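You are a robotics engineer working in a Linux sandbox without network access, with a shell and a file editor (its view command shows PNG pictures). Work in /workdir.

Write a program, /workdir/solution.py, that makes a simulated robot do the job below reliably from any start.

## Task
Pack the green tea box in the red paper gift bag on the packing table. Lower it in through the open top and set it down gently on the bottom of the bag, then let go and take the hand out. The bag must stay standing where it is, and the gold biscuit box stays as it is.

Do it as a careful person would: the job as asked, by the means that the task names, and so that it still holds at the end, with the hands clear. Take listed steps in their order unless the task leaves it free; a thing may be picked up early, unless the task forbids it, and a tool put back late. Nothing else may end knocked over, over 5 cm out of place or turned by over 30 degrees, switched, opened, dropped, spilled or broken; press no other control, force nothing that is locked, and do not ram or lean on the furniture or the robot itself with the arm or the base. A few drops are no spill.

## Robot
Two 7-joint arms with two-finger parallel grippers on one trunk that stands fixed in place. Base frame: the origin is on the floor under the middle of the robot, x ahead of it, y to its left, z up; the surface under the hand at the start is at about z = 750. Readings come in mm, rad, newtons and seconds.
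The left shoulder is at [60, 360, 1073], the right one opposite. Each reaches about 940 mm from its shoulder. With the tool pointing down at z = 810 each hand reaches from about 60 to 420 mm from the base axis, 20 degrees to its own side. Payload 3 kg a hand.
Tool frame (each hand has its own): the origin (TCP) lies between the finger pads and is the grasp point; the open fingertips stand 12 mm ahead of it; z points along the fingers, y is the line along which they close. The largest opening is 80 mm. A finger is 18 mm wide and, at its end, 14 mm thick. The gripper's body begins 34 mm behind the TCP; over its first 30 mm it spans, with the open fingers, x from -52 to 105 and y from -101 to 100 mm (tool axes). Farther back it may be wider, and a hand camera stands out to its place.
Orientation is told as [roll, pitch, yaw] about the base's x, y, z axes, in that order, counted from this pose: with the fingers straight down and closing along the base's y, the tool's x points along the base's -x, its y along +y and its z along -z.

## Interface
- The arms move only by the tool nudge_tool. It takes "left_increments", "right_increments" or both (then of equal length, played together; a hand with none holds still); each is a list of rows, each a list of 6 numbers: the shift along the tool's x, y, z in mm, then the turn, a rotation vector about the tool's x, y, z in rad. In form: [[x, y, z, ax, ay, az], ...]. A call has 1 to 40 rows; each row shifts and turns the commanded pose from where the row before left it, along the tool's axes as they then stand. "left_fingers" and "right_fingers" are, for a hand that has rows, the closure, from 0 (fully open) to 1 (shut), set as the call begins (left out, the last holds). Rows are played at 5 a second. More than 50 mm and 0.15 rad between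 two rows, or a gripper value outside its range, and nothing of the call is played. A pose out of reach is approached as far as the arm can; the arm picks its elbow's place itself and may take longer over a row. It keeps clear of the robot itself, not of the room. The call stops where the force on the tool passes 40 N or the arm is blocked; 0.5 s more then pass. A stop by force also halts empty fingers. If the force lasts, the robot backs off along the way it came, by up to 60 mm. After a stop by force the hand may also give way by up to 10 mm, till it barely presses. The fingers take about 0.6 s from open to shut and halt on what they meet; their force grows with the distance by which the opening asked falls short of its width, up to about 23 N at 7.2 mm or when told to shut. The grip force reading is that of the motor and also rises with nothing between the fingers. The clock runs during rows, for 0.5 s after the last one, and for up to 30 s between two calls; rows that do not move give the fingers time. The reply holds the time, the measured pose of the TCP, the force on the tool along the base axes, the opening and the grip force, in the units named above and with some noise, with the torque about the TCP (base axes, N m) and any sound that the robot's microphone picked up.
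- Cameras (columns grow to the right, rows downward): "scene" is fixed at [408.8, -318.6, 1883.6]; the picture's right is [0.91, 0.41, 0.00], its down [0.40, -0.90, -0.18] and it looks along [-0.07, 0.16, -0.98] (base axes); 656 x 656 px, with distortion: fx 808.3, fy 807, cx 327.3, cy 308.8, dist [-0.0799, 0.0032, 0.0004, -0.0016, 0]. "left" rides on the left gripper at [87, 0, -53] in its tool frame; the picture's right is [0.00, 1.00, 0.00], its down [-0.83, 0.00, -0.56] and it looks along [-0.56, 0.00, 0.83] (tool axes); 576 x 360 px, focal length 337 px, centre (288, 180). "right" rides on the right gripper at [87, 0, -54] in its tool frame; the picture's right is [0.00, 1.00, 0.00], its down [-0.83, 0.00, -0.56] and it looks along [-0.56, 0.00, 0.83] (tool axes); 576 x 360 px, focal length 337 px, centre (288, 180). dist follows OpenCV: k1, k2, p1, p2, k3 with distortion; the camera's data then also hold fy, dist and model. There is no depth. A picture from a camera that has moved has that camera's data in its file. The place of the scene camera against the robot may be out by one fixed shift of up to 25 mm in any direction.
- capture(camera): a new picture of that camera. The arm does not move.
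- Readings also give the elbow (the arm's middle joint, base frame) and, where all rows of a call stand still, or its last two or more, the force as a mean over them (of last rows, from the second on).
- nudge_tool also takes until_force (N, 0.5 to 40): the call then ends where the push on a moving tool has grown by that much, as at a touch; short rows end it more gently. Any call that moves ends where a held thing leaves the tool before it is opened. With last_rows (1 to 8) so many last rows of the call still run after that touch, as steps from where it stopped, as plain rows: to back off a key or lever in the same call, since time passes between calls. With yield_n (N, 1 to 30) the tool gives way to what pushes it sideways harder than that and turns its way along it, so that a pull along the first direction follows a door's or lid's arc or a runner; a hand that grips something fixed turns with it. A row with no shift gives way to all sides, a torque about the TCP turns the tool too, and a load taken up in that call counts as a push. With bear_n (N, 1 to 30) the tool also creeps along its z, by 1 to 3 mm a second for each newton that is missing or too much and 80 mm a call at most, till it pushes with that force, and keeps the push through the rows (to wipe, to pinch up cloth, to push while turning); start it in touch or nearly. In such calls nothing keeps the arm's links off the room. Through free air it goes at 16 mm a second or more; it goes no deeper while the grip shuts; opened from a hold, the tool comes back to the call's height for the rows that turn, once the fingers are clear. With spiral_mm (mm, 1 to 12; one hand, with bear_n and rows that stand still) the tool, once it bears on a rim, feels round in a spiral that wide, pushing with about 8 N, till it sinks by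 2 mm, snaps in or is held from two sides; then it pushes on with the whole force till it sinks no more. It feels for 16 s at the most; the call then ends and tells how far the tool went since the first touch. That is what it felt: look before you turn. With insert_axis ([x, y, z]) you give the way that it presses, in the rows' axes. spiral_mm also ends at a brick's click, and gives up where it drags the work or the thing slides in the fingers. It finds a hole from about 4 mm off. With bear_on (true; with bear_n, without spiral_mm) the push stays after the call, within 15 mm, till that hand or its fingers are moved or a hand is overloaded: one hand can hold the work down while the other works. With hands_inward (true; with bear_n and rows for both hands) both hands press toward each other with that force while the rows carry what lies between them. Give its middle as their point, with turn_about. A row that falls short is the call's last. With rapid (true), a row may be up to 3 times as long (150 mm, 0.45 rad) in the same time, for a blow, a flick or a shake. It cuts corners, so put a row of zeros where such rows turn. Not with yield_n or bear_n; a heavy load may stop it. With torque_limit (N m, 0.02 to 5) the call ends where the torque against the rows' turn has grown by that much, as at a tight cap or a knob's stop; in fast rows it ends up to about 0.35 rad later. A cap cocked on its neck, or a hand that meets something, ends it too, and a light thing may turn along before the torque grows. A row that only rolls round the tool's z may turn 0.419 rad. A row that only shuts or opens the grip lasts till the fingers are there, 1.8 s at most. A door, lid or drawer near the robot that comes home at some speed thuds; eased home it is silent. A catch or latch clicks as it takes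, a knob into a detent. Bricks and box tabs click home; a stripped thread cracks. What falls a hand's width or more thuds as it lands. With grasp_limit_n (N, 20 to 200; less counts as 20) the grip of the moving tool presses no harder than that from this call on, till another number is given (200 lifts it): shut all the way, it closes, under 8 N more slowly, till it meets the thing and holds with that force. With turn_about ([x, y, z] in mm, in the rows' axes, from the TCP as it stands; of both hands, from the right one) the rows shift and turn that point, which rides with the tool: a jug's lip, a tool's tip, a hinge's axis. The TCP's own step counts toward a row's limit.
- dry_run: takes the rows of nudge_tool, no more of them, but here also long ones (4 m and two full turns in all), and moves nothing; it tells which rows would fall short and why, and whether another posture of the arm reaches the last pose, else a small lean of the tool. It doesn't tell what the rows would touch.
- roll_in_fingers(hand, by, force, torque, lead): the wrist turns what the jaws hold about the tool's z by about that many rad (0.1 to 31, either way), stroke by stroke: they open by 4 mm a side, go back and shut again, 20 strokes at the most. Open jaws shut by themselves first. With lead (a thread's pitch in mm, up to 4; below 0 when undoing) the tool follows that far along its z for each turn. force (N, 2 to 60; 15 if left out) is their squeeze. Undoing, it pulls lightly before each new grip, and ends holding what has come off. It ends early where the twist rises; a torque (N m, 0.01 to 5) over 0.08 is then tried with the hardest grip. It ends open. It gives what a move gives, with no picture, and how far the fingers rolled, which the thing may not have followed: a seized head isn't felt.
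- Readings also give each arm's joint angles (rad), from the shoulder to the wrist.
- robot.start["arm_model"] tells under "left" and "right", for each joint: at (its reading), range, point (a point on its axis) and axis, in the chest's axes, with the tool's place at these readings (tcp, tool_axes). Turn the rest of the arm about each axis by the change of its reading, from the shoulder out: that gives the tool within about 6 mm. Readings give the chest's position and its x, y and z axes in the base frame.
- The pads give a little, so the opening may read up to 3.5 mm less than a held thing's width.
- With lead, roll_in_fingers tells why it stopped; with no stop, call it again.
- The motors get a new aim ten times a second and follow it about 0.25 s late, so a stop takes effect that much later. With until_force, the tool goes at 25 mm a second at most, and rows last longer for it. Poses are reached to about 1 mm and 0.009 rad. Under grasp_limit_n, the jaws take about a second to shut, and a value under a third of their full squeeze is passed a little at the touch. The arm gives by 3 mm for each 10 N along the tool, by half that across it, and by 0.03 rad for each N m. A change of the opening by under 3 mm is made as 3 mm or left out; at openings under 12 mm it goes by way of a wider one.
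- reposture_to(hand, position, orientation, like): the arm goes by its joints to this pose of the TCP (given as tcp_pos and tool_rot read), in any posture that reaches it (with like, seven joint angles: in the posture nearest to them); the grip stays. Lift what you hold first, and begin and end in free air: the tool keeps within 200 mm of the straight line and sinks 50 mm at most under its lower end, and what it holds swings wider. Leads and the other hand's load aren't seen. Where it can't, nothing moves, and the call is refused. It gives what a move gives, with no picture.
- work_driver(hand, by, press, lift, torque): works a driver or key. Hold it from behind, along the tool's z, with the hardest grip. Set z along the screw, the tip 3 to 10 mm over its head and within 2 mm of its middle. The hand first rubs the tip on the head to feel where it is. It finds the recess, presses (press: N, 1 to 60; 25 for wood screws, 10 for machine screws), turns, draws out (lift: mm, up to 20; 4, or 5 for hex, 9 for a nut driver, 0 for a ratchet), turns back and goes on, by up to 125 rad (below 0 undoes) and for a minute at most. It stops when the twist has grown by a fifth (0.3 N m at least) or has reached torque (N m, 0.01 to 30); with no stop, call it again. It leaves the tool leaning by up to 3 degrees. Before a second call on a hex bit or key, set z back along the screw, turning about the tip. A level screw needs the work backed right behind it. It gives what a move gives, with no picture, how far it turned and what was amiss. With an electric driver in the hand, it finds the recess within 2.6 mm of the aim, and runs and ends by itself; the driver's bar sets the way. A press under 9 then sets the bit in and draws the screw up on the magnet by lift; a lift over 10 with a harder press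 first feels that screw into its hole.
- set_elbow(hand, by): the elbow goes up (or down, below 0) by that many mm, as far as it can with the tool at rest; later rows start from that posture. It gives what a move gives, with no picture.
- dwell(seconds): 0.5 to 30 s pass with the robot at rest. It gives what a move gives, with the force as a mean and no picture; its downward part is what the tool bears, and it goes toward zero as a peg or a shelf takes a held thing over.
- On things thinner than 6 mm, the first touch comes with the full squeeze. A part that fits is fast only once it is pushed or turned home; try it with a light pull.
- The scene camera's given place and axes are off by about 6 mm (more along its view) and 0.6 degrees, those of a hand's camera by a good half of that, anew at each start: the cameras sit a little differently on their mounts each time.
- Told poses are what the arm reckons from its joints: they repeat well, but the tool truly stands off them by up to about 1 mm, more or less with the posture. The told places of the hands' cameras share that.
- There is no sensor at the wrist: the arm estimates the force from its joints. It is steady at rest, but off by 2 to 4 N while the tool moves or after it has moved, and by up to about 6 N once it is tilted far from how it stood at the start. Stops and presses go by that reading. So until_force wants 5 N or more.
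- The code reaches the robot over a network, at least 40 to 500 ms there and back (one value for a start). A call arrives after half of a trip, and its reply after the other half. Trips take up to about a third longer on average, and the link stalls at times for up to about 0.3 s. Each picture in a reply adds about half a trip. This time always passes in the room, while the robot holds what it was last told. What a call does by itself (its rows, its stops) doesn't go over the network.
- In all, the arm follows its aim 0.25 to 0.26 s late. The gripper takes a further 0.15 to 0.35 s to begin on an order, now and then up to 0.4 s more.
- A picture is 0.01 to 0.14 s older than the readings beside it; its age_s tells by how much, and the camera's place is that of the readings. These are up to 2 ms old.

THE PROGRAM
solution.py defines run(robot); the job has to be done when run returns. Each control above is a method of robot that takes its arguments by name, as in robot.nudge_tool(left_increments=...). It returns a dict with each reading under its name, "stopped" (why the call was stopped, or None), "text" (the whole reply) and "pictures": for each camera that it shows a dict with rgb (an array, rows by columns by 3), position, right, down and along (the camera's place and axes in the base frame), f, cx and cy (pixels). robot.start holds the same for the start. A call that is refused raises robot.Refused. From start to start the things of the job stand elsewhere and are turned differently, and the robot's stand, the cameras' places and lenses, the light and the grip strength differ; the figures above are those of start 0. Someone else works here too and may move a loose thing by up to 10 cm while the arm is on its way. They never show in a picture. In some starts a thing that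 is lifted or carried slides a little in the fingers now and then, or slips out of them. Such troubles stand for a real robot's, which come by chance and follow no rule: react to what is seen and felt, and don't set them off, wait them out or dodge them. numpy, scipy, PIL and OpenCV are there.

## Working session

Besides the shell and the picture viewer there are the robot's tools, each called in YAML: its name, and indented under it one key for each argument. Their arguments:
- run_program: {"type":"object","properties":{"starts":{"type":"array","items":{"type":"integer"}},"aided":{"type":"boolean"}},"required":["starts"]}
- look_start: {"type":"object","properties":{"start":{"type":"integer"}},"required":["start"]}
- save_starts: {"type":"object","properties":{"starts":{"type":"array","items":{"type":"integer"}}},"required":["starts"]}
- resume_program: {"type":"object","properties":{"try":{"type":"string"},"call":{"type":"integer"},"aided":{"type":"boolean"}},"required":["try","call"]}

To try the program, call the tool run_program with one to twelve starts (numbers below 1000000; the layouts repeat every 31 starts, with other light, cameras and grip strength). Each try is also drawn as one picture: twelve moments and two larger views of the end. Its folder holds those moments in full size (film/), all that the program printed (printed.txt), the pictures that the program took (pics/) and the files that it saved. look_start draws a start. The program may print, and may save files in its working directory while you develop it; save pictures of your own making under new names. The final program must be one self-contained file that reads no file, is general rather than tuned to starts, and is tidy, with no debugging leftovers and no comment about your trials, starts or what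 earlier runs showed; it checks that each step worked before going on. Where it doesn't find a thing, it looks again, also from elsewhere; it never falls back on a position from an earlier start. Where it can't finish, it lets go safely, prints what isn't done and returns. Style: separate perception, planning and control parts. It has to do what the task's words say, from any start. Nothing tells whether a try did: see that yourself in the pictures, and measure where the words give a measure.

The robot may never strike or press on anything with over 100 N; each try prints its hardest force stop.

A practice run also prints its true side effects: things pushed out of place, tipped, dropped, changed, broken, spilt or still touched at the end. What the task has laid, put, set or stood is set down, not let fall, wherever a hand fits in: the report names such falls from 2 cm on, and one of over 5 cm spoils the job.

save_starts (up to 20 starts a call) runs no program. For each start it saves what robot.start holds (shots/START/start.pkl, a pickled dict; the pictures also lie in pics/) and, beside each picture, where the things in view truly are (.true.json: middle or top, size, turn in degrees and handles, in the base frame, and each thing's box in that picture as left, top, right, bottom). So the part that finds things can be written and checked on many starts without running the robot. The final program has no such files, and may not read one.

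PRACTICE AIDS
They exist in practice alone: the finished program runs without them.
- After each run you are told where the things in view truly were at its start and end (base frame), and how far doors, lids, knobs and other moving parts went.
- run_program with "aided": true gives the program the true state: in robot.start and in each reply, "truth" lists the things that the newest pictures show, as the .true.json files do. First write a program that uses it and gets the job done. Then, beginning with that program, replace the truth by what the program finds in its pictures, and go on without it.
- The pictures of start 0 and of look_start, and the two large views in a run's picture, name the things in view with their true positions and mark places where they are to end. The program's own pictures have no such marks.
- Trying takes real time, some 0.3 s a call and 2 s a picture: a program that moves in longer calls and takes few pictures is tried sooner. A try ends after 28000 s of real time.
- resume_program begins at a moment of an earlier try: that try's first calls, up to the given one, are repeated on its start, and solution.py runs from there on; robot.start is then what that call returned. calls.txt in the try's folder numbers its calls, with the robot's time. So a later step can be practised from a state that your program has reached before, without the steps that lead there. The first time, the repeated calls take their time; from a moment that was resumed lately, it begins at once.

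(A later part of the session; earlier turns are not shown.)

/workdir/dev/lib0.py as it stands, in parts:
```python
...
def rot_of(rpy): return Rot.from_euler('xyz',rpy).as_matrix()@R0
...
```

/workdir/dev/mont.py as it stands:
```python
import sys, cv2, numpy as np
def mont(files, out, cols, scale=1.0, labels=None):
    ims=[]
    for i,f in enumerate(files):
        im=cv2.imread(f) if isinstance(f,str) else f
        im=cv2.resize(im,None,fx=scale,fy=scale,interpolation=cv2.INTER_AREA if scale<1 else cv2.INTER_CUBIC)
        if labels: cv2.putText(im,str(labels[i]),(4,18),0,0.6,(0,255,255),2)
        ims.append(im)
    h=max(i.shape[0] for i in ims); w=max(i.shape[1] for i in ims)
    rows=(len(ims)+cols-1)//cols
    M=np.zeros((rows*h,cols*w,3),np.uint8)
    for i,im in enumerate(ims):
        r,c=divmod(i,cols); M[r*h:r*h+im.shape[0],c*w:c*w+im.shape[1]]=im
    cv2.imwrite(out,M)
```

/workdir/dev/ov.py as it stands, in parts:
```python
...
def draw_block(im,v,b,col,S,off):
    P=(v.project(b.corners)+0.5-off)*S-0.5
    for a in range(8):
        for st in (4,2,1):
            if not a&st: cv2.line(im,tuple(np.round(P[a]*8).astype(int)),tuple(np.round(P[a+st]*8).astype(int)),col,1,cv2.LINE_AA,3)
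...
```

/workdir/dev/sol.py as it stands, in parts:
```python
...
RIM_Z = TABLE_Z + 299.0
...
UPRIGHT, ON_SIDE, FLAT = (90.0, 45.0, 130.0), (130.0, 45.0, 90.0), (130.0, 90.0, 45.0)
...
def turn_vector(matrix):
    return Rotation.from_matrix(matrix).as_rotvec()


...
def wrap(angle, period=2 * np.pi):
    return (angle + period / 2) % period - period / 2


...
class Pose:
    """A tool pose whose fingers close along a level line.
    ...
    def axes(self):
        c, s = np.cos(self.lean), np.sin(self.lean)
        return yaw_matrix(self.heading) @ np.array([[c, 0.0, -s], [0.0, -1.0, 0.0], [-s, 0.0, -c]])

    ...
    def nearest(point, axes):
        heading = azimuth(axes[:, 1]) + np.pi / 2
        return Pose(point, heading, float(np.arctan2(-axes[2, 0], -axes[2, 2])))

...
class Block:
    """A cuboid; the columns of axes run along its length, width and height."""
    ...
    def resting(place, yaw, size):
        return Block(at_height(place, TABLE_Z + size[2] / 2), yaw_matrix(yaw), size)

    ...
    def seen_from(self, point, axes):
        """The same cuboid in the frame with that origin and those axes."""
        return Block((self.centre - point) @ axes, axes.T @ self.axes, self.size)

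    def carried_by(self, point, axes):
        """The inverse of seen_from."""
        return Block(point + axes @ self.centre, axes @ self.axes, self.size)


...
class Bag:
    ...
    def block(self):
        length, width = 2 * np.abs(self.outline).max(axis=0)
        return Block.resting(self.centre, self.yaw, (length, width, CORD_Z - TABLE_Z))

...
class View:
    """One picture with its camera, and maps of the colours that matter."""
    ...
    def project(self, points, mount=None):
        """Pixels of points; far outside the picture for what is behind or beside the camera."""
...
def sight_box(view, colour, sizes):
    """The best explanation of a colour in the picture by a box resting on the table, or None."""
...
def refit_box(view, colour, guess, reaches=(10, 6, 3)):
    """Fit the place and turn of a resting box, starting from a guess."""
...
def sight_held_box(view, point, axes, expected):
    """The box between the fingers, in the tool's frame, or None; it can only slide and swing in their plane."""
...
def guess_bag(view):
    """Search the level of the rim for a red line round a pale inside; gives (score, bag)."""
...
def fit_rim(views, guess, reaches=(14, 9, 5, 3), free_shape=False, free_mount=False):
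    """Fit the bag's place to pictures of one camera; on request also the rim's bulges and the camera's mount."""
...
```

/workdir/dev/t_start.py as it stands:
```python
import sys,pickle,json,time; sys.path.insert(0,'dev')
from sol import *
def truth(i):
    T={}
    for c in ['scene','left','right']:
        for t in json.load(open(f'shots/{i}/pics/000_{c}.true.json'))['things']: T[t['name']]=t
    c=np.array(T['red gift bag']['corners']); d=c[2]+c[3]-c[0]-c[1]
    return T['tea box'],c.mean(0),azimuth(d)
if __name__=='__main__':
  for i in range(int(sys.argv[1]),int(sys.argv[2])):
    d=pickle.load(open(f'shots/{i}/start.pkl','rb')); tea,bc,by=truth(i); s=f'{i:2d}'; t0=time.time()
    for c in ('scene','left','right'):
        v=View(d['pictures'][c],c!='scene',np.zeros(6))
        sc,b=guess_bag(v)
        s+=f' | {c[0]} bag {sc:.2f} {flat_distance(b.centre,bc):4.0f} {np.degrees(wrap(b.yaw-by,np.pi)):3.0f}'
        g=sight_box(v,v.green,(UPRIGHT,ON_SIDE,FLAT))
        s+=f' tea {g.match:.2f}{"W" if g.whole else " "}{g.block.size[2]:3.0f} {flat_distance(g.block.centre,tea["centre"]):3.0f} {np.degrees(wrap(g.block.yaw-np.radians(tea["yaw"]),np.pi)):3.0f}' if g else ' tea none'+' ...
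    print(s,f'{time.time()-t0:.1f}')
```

```bash
cd /workdir; cat > dev/t_pk.py <<'E'
import sys,pickle,json,time; sys.path.insert(0,'dev')
from sol import *
from mont import mont
from ov import draw_block
from lib0 import rot_of
ims=[];lab=[]
for f in sys.argv[1:]:
  P=pickle.load(open(f,'rb'))
  for i,p in enumerate(P):
    if p['cam']=='scene': continue
    v=View(p,True,np.zeros(6)); T={t['name']:t for t in (p['truth']['things'] if isinstance(p['truth'],dict) else p['truth'] or [])}
    h=p['cam']; tcp=np.array(p['state'][h+'_tcp_pos']); R=rot_of(p['state'][h+'_tool_rot']); po=Pose.nearest(tcp,R)
    s=f"{f[5:8]} {i} {p['tag']} {h} {tcp} hd {np.degrees(po.heading):.0f} ln {np.degrees(po.lean):.0f} w {p['state'][h+'_gripper_width']} "
    if 'tea box' in T: s+=f" tea {T['tea box'].get('centre')} {T['tea box'].get('yaw')} {T['tea box'].get('tilt')}"
    print(s)
    ims.append(np.ascontiguousarray(p['rgb'][...,::-1])); lab.append(f'{f[5:8]} {i} {p["tag"]}')
mont(ims,'dev/m.png',4,0.7,lab)
E
python dev/t_pk.py runs/003_start0/pics.pkl runs/006_start0/pics.pkl
```

```text
003 0  right [ 499.3 -350.9 1299.9] hd 180 ln -17 w 79.9  tea [333.0, -70.0, 815.0] -90.0 0
003 1  right [ 541.5 -348.5 1306.8] hd 180 ln -34 w 79.9  tea [333.0, -70.0, 815.0] -90.0 0
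003 2  right [ 542.2 -230.6 1262.6] hd 180 ln -34 w 79.9  tea [333.0, -70.0, 815.0] -90.0 0
003 3  right [ 543.4 -468.3 1260.2] hd 180 ln -34 w 79.9  tea [333.0, -70.0, 815.0] -90.0 0
003 4  right [ 421.7 -350.6 1276.4] hd 180 ln -15 w 79.9  tea [333.0, -70.0, 815.0] -90.0 0
003 5  right [ 449.6 -350.5 1199.6] hd 180 ln 0 w 79.9  tea [333.0, -70.0, 815.0] -90.0 0
003 6 side left [ 428.7  -33.6 1332. ] hd 90 ln 56 w 79.9  tea [333.0, -70.0, 815.0] -90.0 0
003 7 side left [ 428.7  -33.1 1332. ] hd 90 ln 56 w 79.9  tea [333.0, -70.0, 815.0] -90.0 0
003 8 back left [ 428.7  -33.1 1332. ] hd 90 ln 56 w 79.9  tea [333.0, -70.0, 815.0] -90.0 0
003 9 front left [ 428.6  -33.1 1332.1] hd 90 ln 56 w 79.9  tea [333.0, -70.0, 815.0] -90.0 0
006 0  right [ 332.6  -41.7 1201.6] hd 270 ln 22 w 79.9  tea [333.0, -70.0, 815.0] -90.0 0
006 1  right [333.4 -42.4 931.5] hd 270 ln 22 w 79.9  tea [333.0, -70.0, 815.0] -90.0 0
006 2  right [332.  -42.1 870.9] hd 270 ln 22 w 79.9  tea [333.0, -70.0, 815.0] -90.0 0
006 3  right [332.5 -41.9 870.9] hd -90 ln 22 w 44.2  tea [333.0, -70.0, 815.0] -90.0 0
006 4  right [333.1 -41.8 911.1] hd -90 ln 22 w 44.2  tea [333.0, -70.0, 855.0] -90.0 0
006 5  right [ 470.6 -348.1 1220.5] hd -4 ln 22 w 44.2  tea [499.0, -350.0, 1164.0] -4.0 1
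006 6  left [ 499.4 -148.9 1204.4] hd 90 ln 17 w 79.9  tea [501.0, -351.0, 1004.0] -3.0 0
006 7  left [ 499.3 -148.9 1204.5] hd 90 ln 17 w 79.9  tea [478.0, -348.0, 986.0] -3.0 0
006 8  left [ 499.2 -149.  1204.5] hd 90 ln 17 w 79.9  tea [478.0, -349.0, 961.0] -3.0 1
006 9  left [ 499.3 -148.9 1204.5] hd 90 ln 17 w 79.9  tea [490.0, -349.0, 942.0] -3.0 0
006 10  left [ 499.3 -149.  1204.5] hd 90 ln 17 w 79.9  tea [491.0, -349.0, 909.0] -3.0 0
006 11  left [ 499.4 -149.  1204.5] hd 90 ln 17 w 79.9  tea [487.0, -350.0, 874.0] -4.0 0
006 12  left [ 499.4 -149.  1204.5] hd 90 ln 17 w 79.9  tea [486.0, -348.0, 834.0] -4.0 0
006 13  right [ 457.9 -346.6  890.4] hd -3 ln 22 w 44.2  tea [486.0, -348.0, 834.0] -4.0 0
006 14  left [ 499.3 -148.9 1204.5] hd 90 ln 17 w 79.9  tea [487.0, -349.0, 821.0] -3.0 0
006 16  right [ 458.8 -347.6  877.8] hd -3 ln 22 w 79.9  tea [487.0, -349.0, 816.0] -4.0 0
006 17  left [ 499.8 -148.9 1204.3] hd 90 ln 17 w 79.9  tea [487.0, -349.0, 816.0] -4.0 0
006 18  left [ 499.4 -148.9 1204.5] hd 90 ln 17 w 79.9  tea [486.0, -352.0, 816.0] -3.0 0
006 19  left [ 499.5 -149.  1204.4] hd 90 ln 17 w 79.9  tea [486.0, -352.0, 816.0] -3.0 0
006 20  left [ 499.5 -149.1 1204.4] hd 90 ln 17 w 79.9  tea [486.0, -352.0, 816.0] -3.0 0
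006 21  left [ 499.5 -149.  1204.5] hd 90 ln 17 w 79.9  tea [486.0, -352.0, 816.0] -3.0 0
006 22  left [ 499.6 -149.  1204.4] hd 90 ln 17 w 79.9  tea [486.0, -352.0, 816.0] -3.0 0
006 23  left [ 499.4 -149.  1204.5] hd 90 ln 17 w 79.9  tea [486.0, -352.0, 816.0] -3.0 0
006 24  right [ 457.5 -387.9 1149.8] hd -3 ln 22 w 79.9  tea [486.0, -352.0, 816.0] -3.0 0
```

View /workdir/dev/m.png

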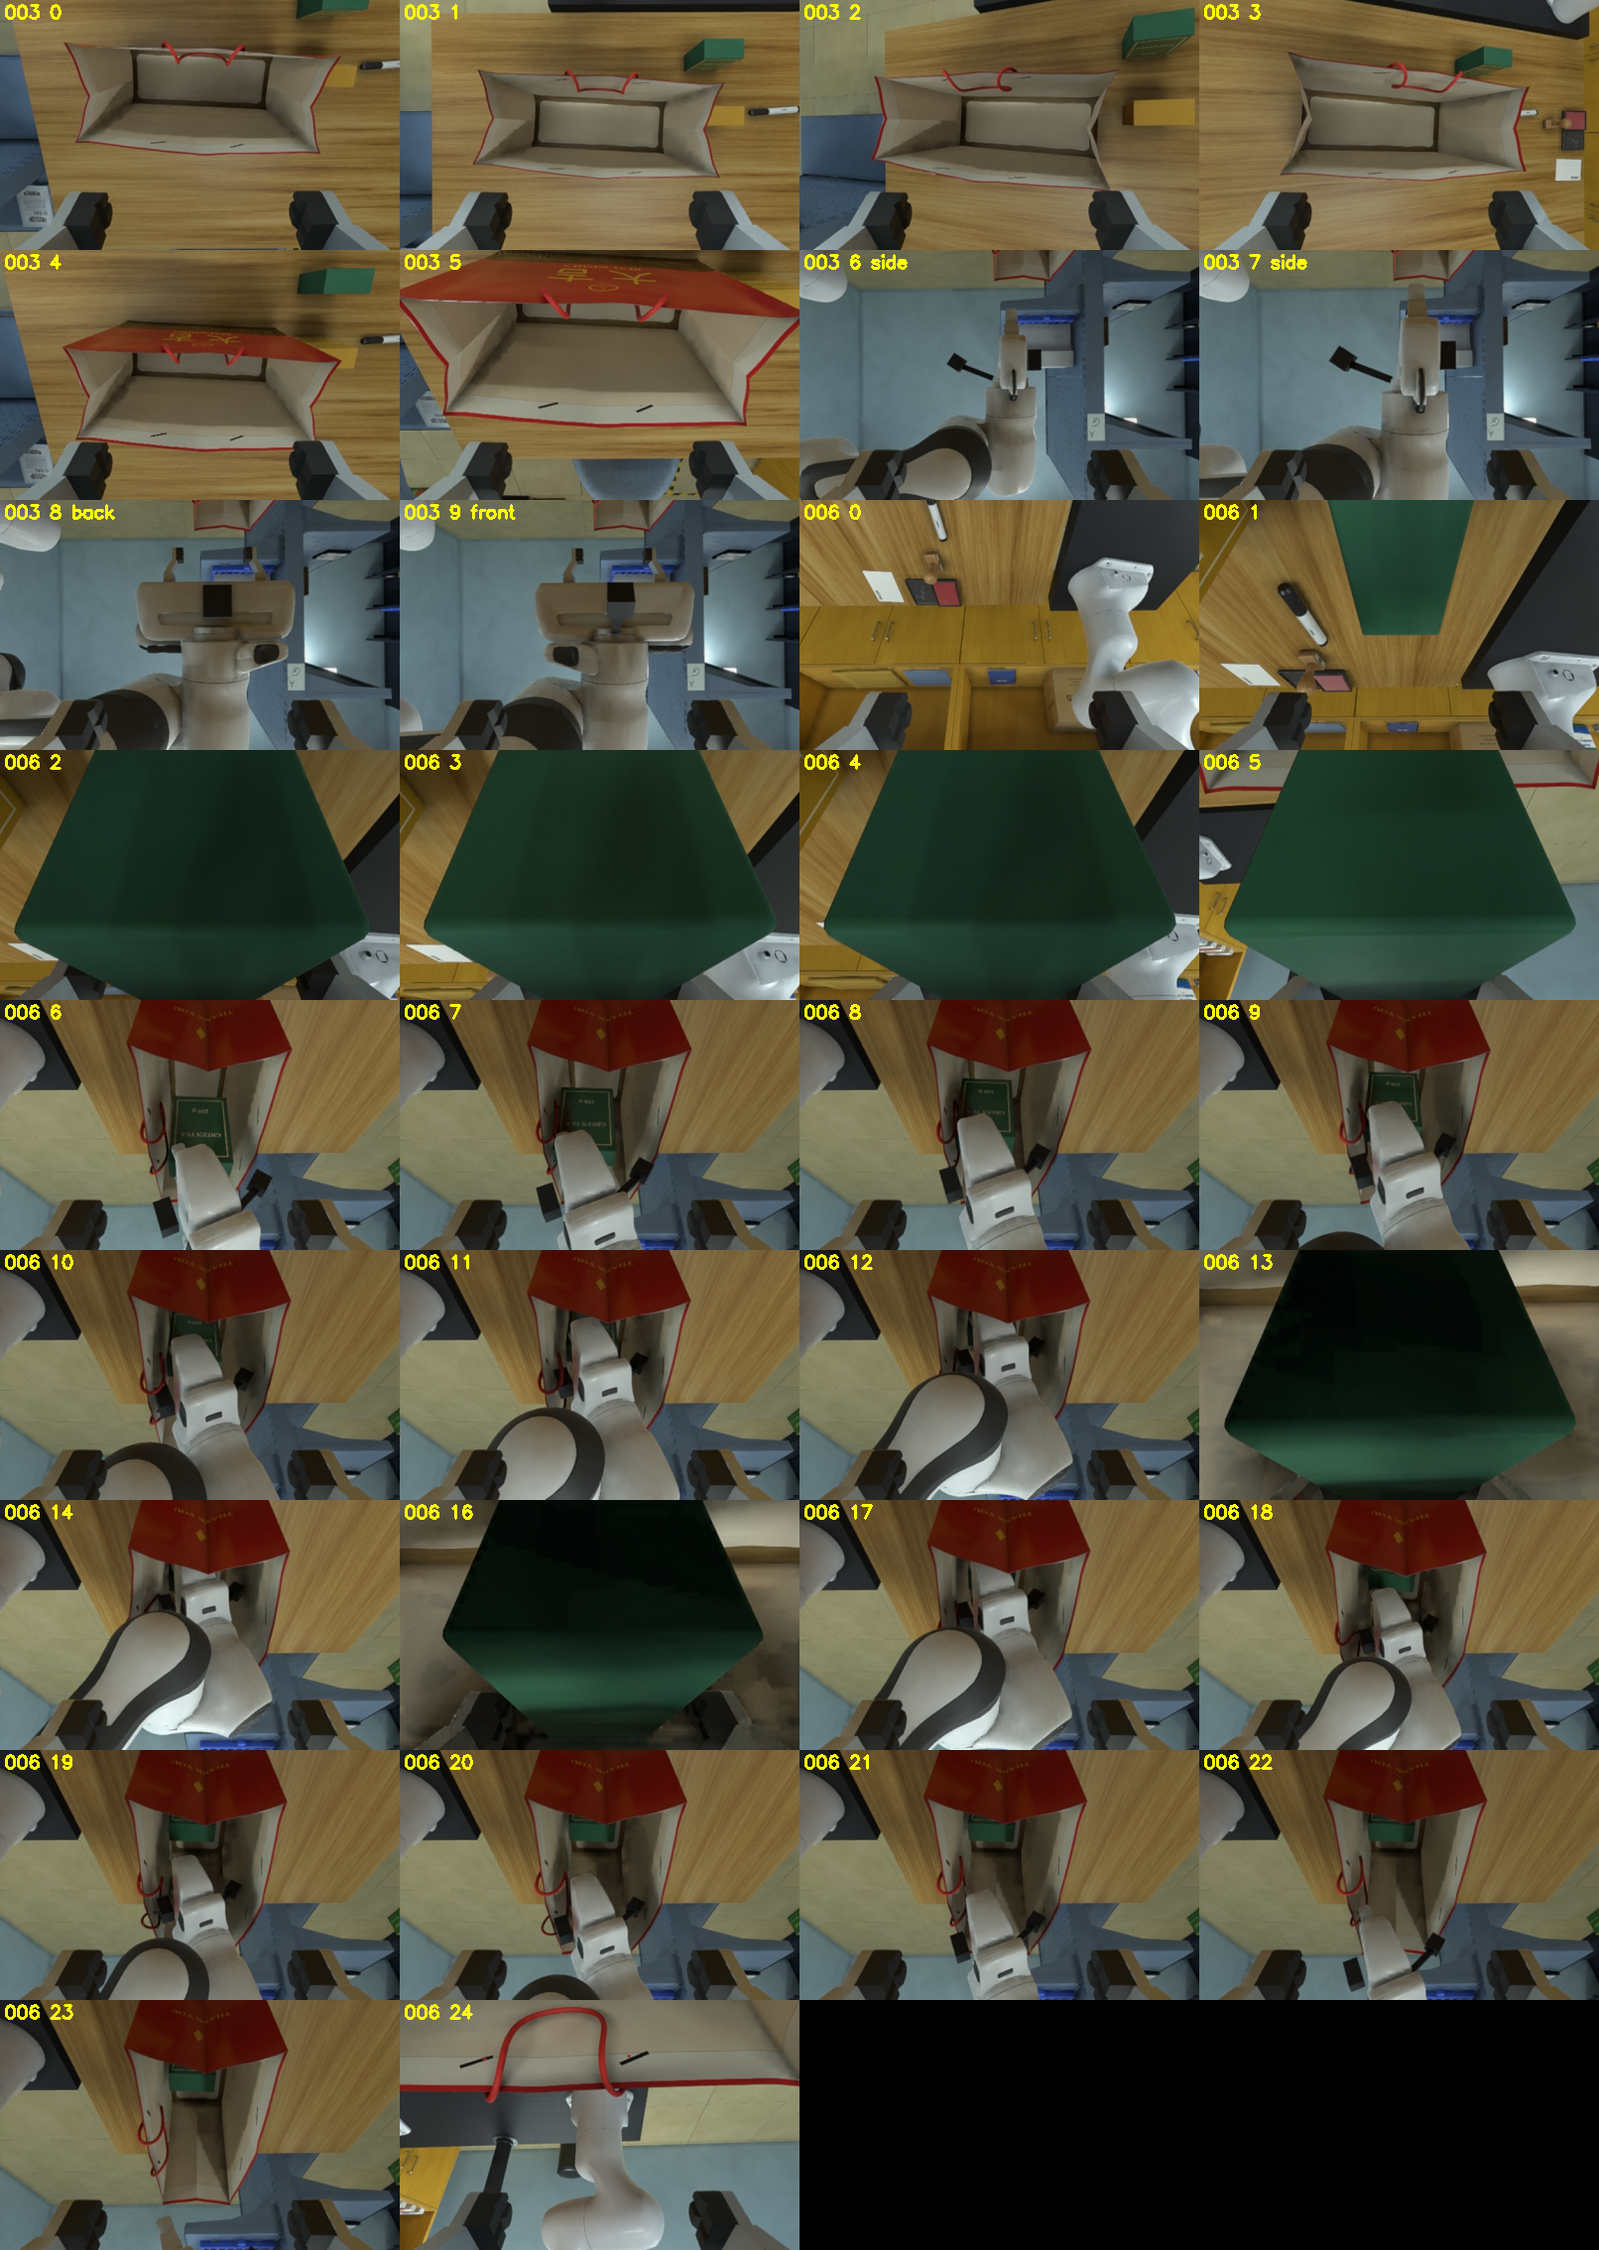

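```bash
cd /workdir; cat > dev/t_fit.py <<'E'
import sys,pickle,json,time; sys.path.insert(0,'dev')
from sol import *
from mont import mont
from ov import draw_block
from lib0 import rot_of
P=pickle.load(open('runs/003_start0/pics.pkl','rb'))
bc=np.array([500,-350,RIM_Z]); by=np.arctan2(-360,-20)
ims=[]
def show(v,p,bag=None,blocks=()):
    S=2; im=cv2.resize(np.ascontiguousarray(p['rgb'][...,::-1]),None,fx=S,fy=S,interpolation=cv2.INTER_CUBIC)
    if bag:
        q=(v.project(bag.rim)+0.5)*S-0.5; cv2.polylines(im,[np.round(q*8).astype(np.int32)],True,(255,255,0),1,cv2.LINE_AA,3)
    for b in blocks: draw_block(im,v,b,(0,0,255),S,0)
    ims.append(im)
for i in range(6):
    v=View(P[i],True,np.zeros(6)); t=time.time(); sc,g=guess_bag(v); f=fit_rim([v],g)
    print(i,f'{sc:.2f}',np.round(f.bag.centre-bc,1),np.round(np.degrees(wrap(f.bag.yaw-by,np.pi)),2),f'match {f.match:.2f} seen {f.seen:.2f} ends {f.ends}',f'{time.time()-t:.2f}')
    gd=sight_box(v,v.gold,(UPRIGHT,)); te=sight_box(v,v.green,(UPRIGHT,ON_SIDE,FLAT))
    for s in (te,gd):
        if s: print('   ',np.round(s.block.centre,1),np.round(np.degrees(s.block.yaw),1),round(s.match,2),s.whole)
    if i in (1,2): show(v,P[i],f.bag,[s.block for s in (te,gd) if s])
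vs=[View(P[i],True,np.zeros(6)) for i in range(6)]
f=fit_rim(vs,g,free_shape=True,free_mount=True); print(np.round(f.bag.centre-bc,1),np.round(f.mount,4),f.match); print(np.round(f.bag.outline,1))
P=pickle.load(open('runs/006_start0/pics.pkl','rb'))
tb=Block.resting([333,-70],-np.pi/2,UPRIGHT)
v=View(P[1],True,f.mount); s=refit_box(v,v.green,tb,(40,20,10,5)); print('pregrasp',s.block.centre,np.degrees(s.block.yaw),s.match); show(v,P[1],None,[s.block])
exp=None
for i in (3,4,5,13,16):
    p=P[i]; tcp=np.array(p['state']['right_tcp_pos']); R=rot_of(p['state']['right_tool_rot'])
    exp=exp or tb.seen_from(tcp,R)
    v=View(p,True,f.mount); t=time.time(); b=sight_held_box(v,tcp,R,exp)
    print(i,None if b is None else (np.round(b.centre-exp.centre,1),np.round(np.degrees(turn_vector(b.axes@exp.axes.T)),2)),time.time()-t)
    if b and i in (3,5,13): show(v,p,None,[b.carried_by(tcp,R)])
for i in (5,24):
    v=View(P[i],True,f.mount); g=fit_rim([v],f.bag,(30,20,10,5)); print(i,g.bag.centre-f.bag.centre,g.bag.yaw-f.bag.yaw,g.match,g.seen,g.ends)
mont(ims,'dev/m.png',2,0.8)
E
python dev/t_fit.py
```

```text
0 0.72 [-2.5  0.6  0. ] 0.25 match 0.52 seen 0.52 ends 37 0.38
    [330.4 -68.9 815. ] 89.5 0.89 False
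    [457.9 -48.  815. ] -0.7 0.4 True
1 0.59 [ 5.1 -0.7  0. ] 0.73 match 0.53 seen 0.38 ends 34 0.37
    [331.5 -70.4 815. ] 90.5 0.89 True
    [499.2 -44.4 815. ] 9.6 0.34 True
2 0.53 [6.  1.5 0. ] 1.01 match 0.46 seen 0.33 ends 29 0.38
    [332.  -68.7 815. ] 90.3 0.88 True
    [479.4 -69.8 815. ] 89.1 0.89 True
3 0.63 [ 6.  -4.5  0. ] 1.19 match 0.62 seen 0.39 ends 37 0.38
    [331.9 -67.6 815. ] 89.0 0.82 True
    [403.9 365.2 815. ] 40.0 0.09 False
4 0.47 [ 5.  -2.6  0. ] 1.39 match 0.59 seen 0.33 ends 23 0.37
    [330.4 -72.  815. ] 90.3 0.86 True
    [457.9 -50.1 815. ] -174.4 0.33 True
5 0.59 [-5.6  3.2  0. ] 0.54 match 0.44 seen 0.40 ends 19 0.37
    [465.8 -53.9 815. ] 160.0 0.26 False
[2.8 0.3 0. ] [-6.8650e-01  6.7576e+00 -7.6734e+00  1.0100e-02 -0.0000e+00  4.8000e-03] 0.898886827458256
[[-185.   -68.6]
 [-150.   -69.8]
 [ -75.   -76.4]
 [   0.   -80. ]
 [  75.   -74.9]
 [ 150.   -69.6]
 [ 185.   -68.4]
 [ 172.6  -35. ]
 [ 161.6    0. ]
 [ 171.2   35. ]
 [ 185.    70.6]
 [ 150.    68.7]
 [  75.    71.9]
 [  -0.    74.1]
 [ -75.    70.1]
 [-150.    69.2]
 [-185.    70.2]
 [-171.7   35. ]
 [-161.8    0. ]
 [-173.2  -35. ]]
pregrasp [332.57379159 -63.92696431 815.        ] -90.50385437491641 0.6574074074074074
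3 (array([-0.9, -0.7, -7.1]), array([-0.  ,  0.65,  0.  ])) 0.022973060607910156
4 (array([-0.7, -0.7, -7.1]), array([-0.  ,  0.65,  0.  ])) 0.023780345916748047
5 (array([ 0.6, -0.9, -7.4]), array([-0.  ,  0.54, -0.  ])) 0.02344346046447754
13 (array([ 0.4, -0.6, -7.5]), array([-0.  ,  0.73, -0.  ])) 0.02460503578186035
16 (array([ 2.6, -0.5, -2.2]), array([0.  , 0.78, 0.  ])) 0.029220104217529297
5 [3.33433057 0.11997122 0.        ] 0.00011549372939678726 0.9736842105263158 0.16517857142857142 5
24 [1.83839085 2.57602576 0.        ] 0.013439210448493277 0.9253731343283582 0.2767857142857143 0
```

View /workdir/dev/m.png

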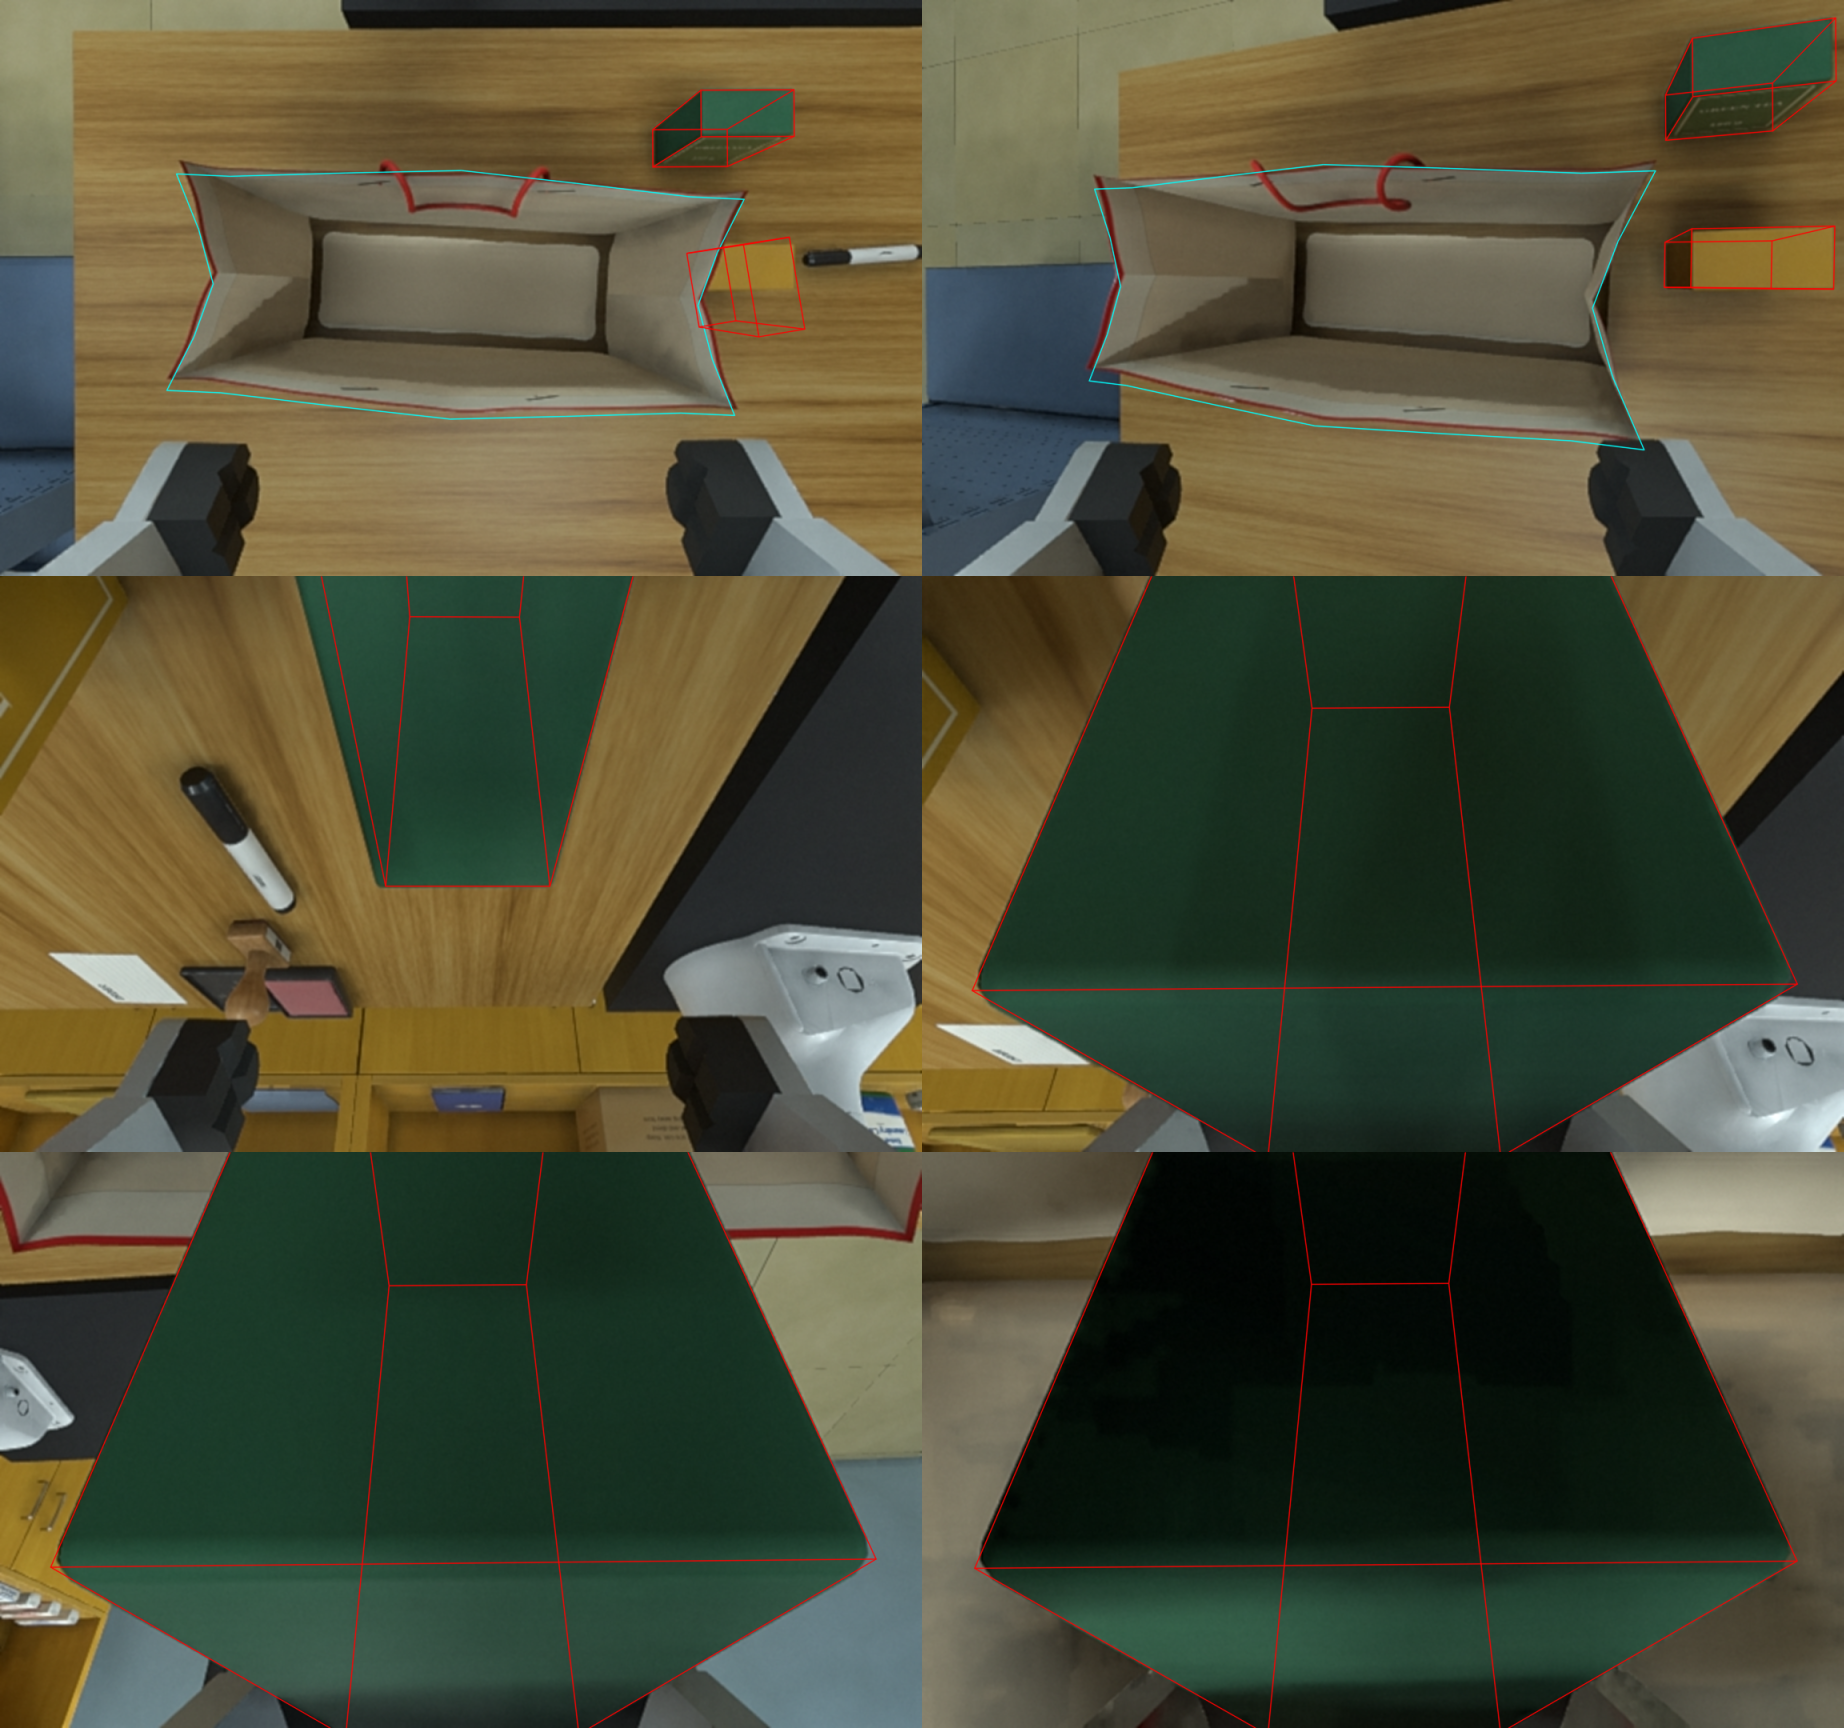

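```bash
cd /workdir; cat > dev/fing.py <<'E'
import sys,pickle; sys.path.insert(0,'dev')
from sol import *
from mont import mont
ims=[];lab=[]
for i in range(0,12):
    d=pickle.load(open(f'shots/{i}/start.pkl','rb'))
    c='left' if i%2 else 'right'
    p=d['pictures'][c]; print(i,c,p['f'],p['cx'],p['cy'],p.get('dist'),d[c+'_gripper_width'])
    ims.append(np.ascontiguousarray(p['rgb'][250:,:,::-1])); lab.append(f'{i}{c}')
mont(ims,'dev/m.png',2,1.5,lab)
E
python dev/fing.py
```

```text
0 right 336.9 288.0 180.0 None 79.9
1 left 336.9 288.0 180.0 None 80.0
2 right 336.9 288.0 180.0 None 79.9
3 left 336.9 288.0 180.0 None 79.9
4 right 336.9 288.0 180.0 None 80.0
5 left 336.9 288.0 180.0 None 79.9
6 right 336.9 288.0 180.0 None 80.1
7 left 336.9 288.0 180.0 None 80.0
8 right 336.9 288.0 180.0 None 80.0
9 left 336.9 288.0 180.0 None 79.9
10 right 336.9 288.0 180.0 None 80.1
11 left 336.9 288.0 180.0 None 80.0
```

View /workdir/dev/m.png

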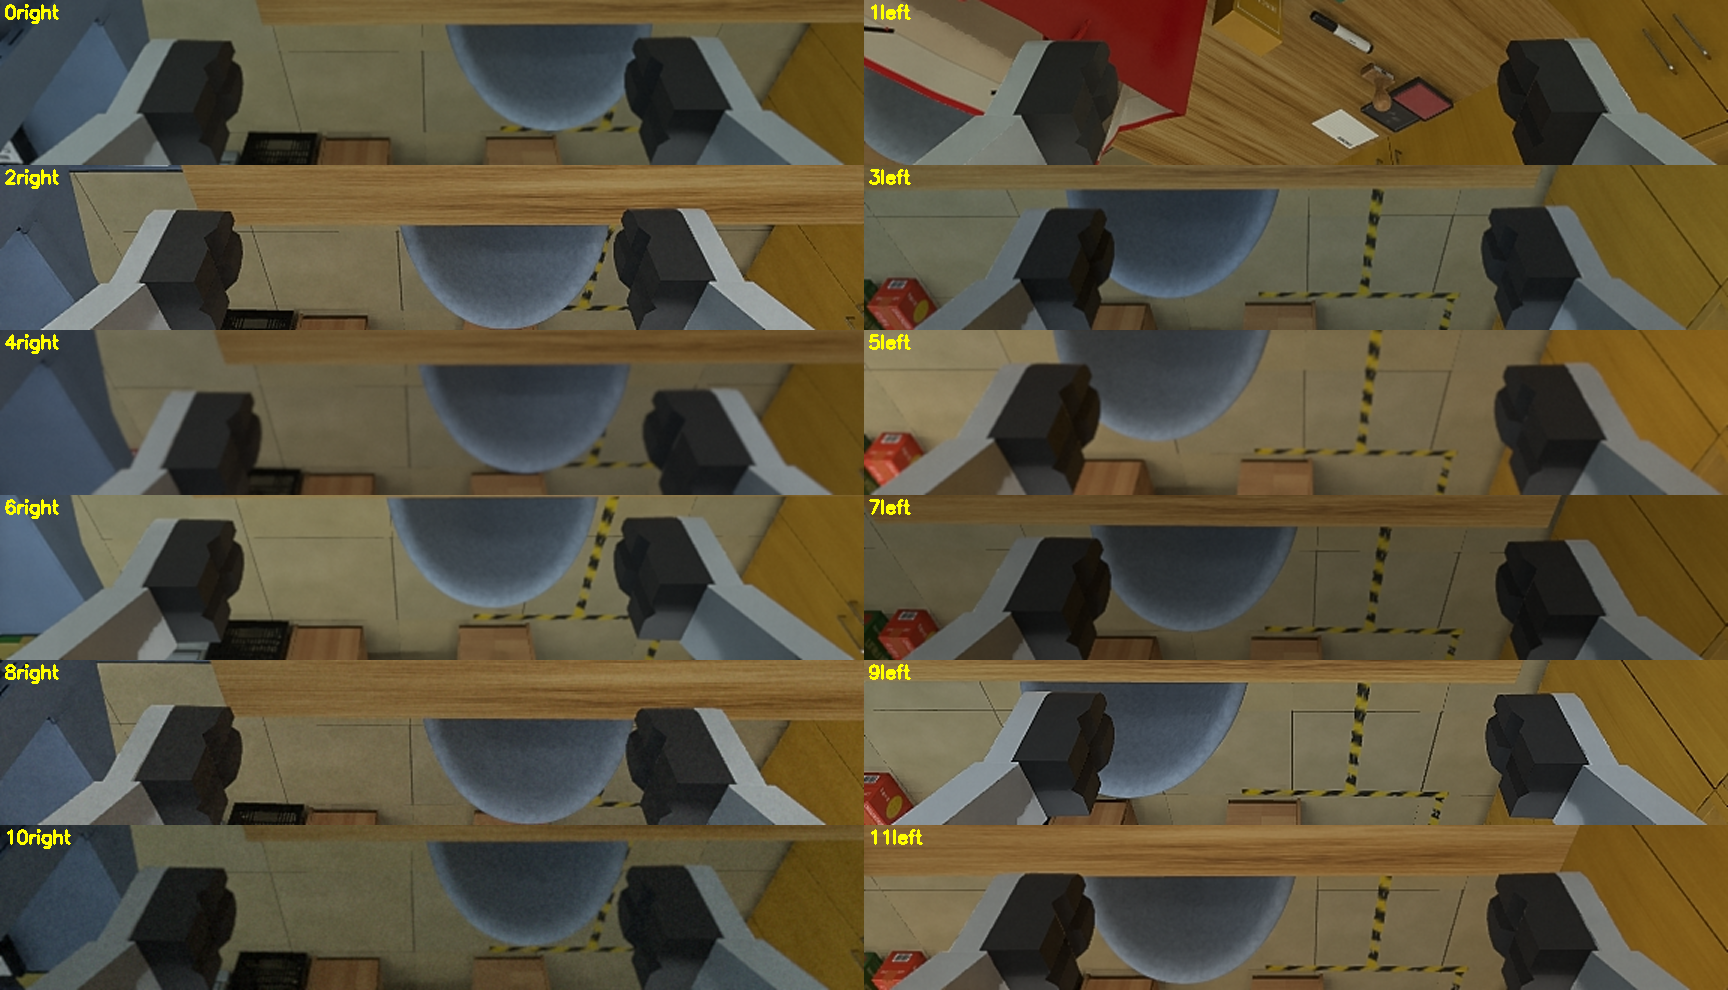

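```bash
cd /workdir; cat > dev/fing2.py <<'E'
import sys,pickle; sys.path.insert(0,'dev')
from sol import *
from mont import mont
from lib0 import rot_of
d=pickle.load(open(f'shots/2/start.pkl','rb')); p=d['pictures']['right']
im=cv2.resize(np.ascontiguousarray(p['rgb'][260:,60:180,::-1]),None,fx=8,fy=8,interpolation=cv2.INTER_CUBIC)
im=np.clip(255*(im/255.)**0.6,0,255).astype(np.uint8)
for x in range(60,180,10): cv2.line(im,((x-60)*8+4,0),((x-60)*8+4,12),(0,255,255),1); cv2.putText(im,str(x),((x-60)*8-8,26),0,0.4,(0,255,255),1)
for y in range(260,360,10): cv2.line(im,(0,(y-260)*8+4),(12,(y-260)*8+4),(0,255,255),1); cv2.putText(im,str(y),(14,(y-260)*8+8),0,0.4,(0,255,255),1)
cv2.imwrite('dev/m.png',im)
E
python dev/fing2.py
```

```text
(no output)
```

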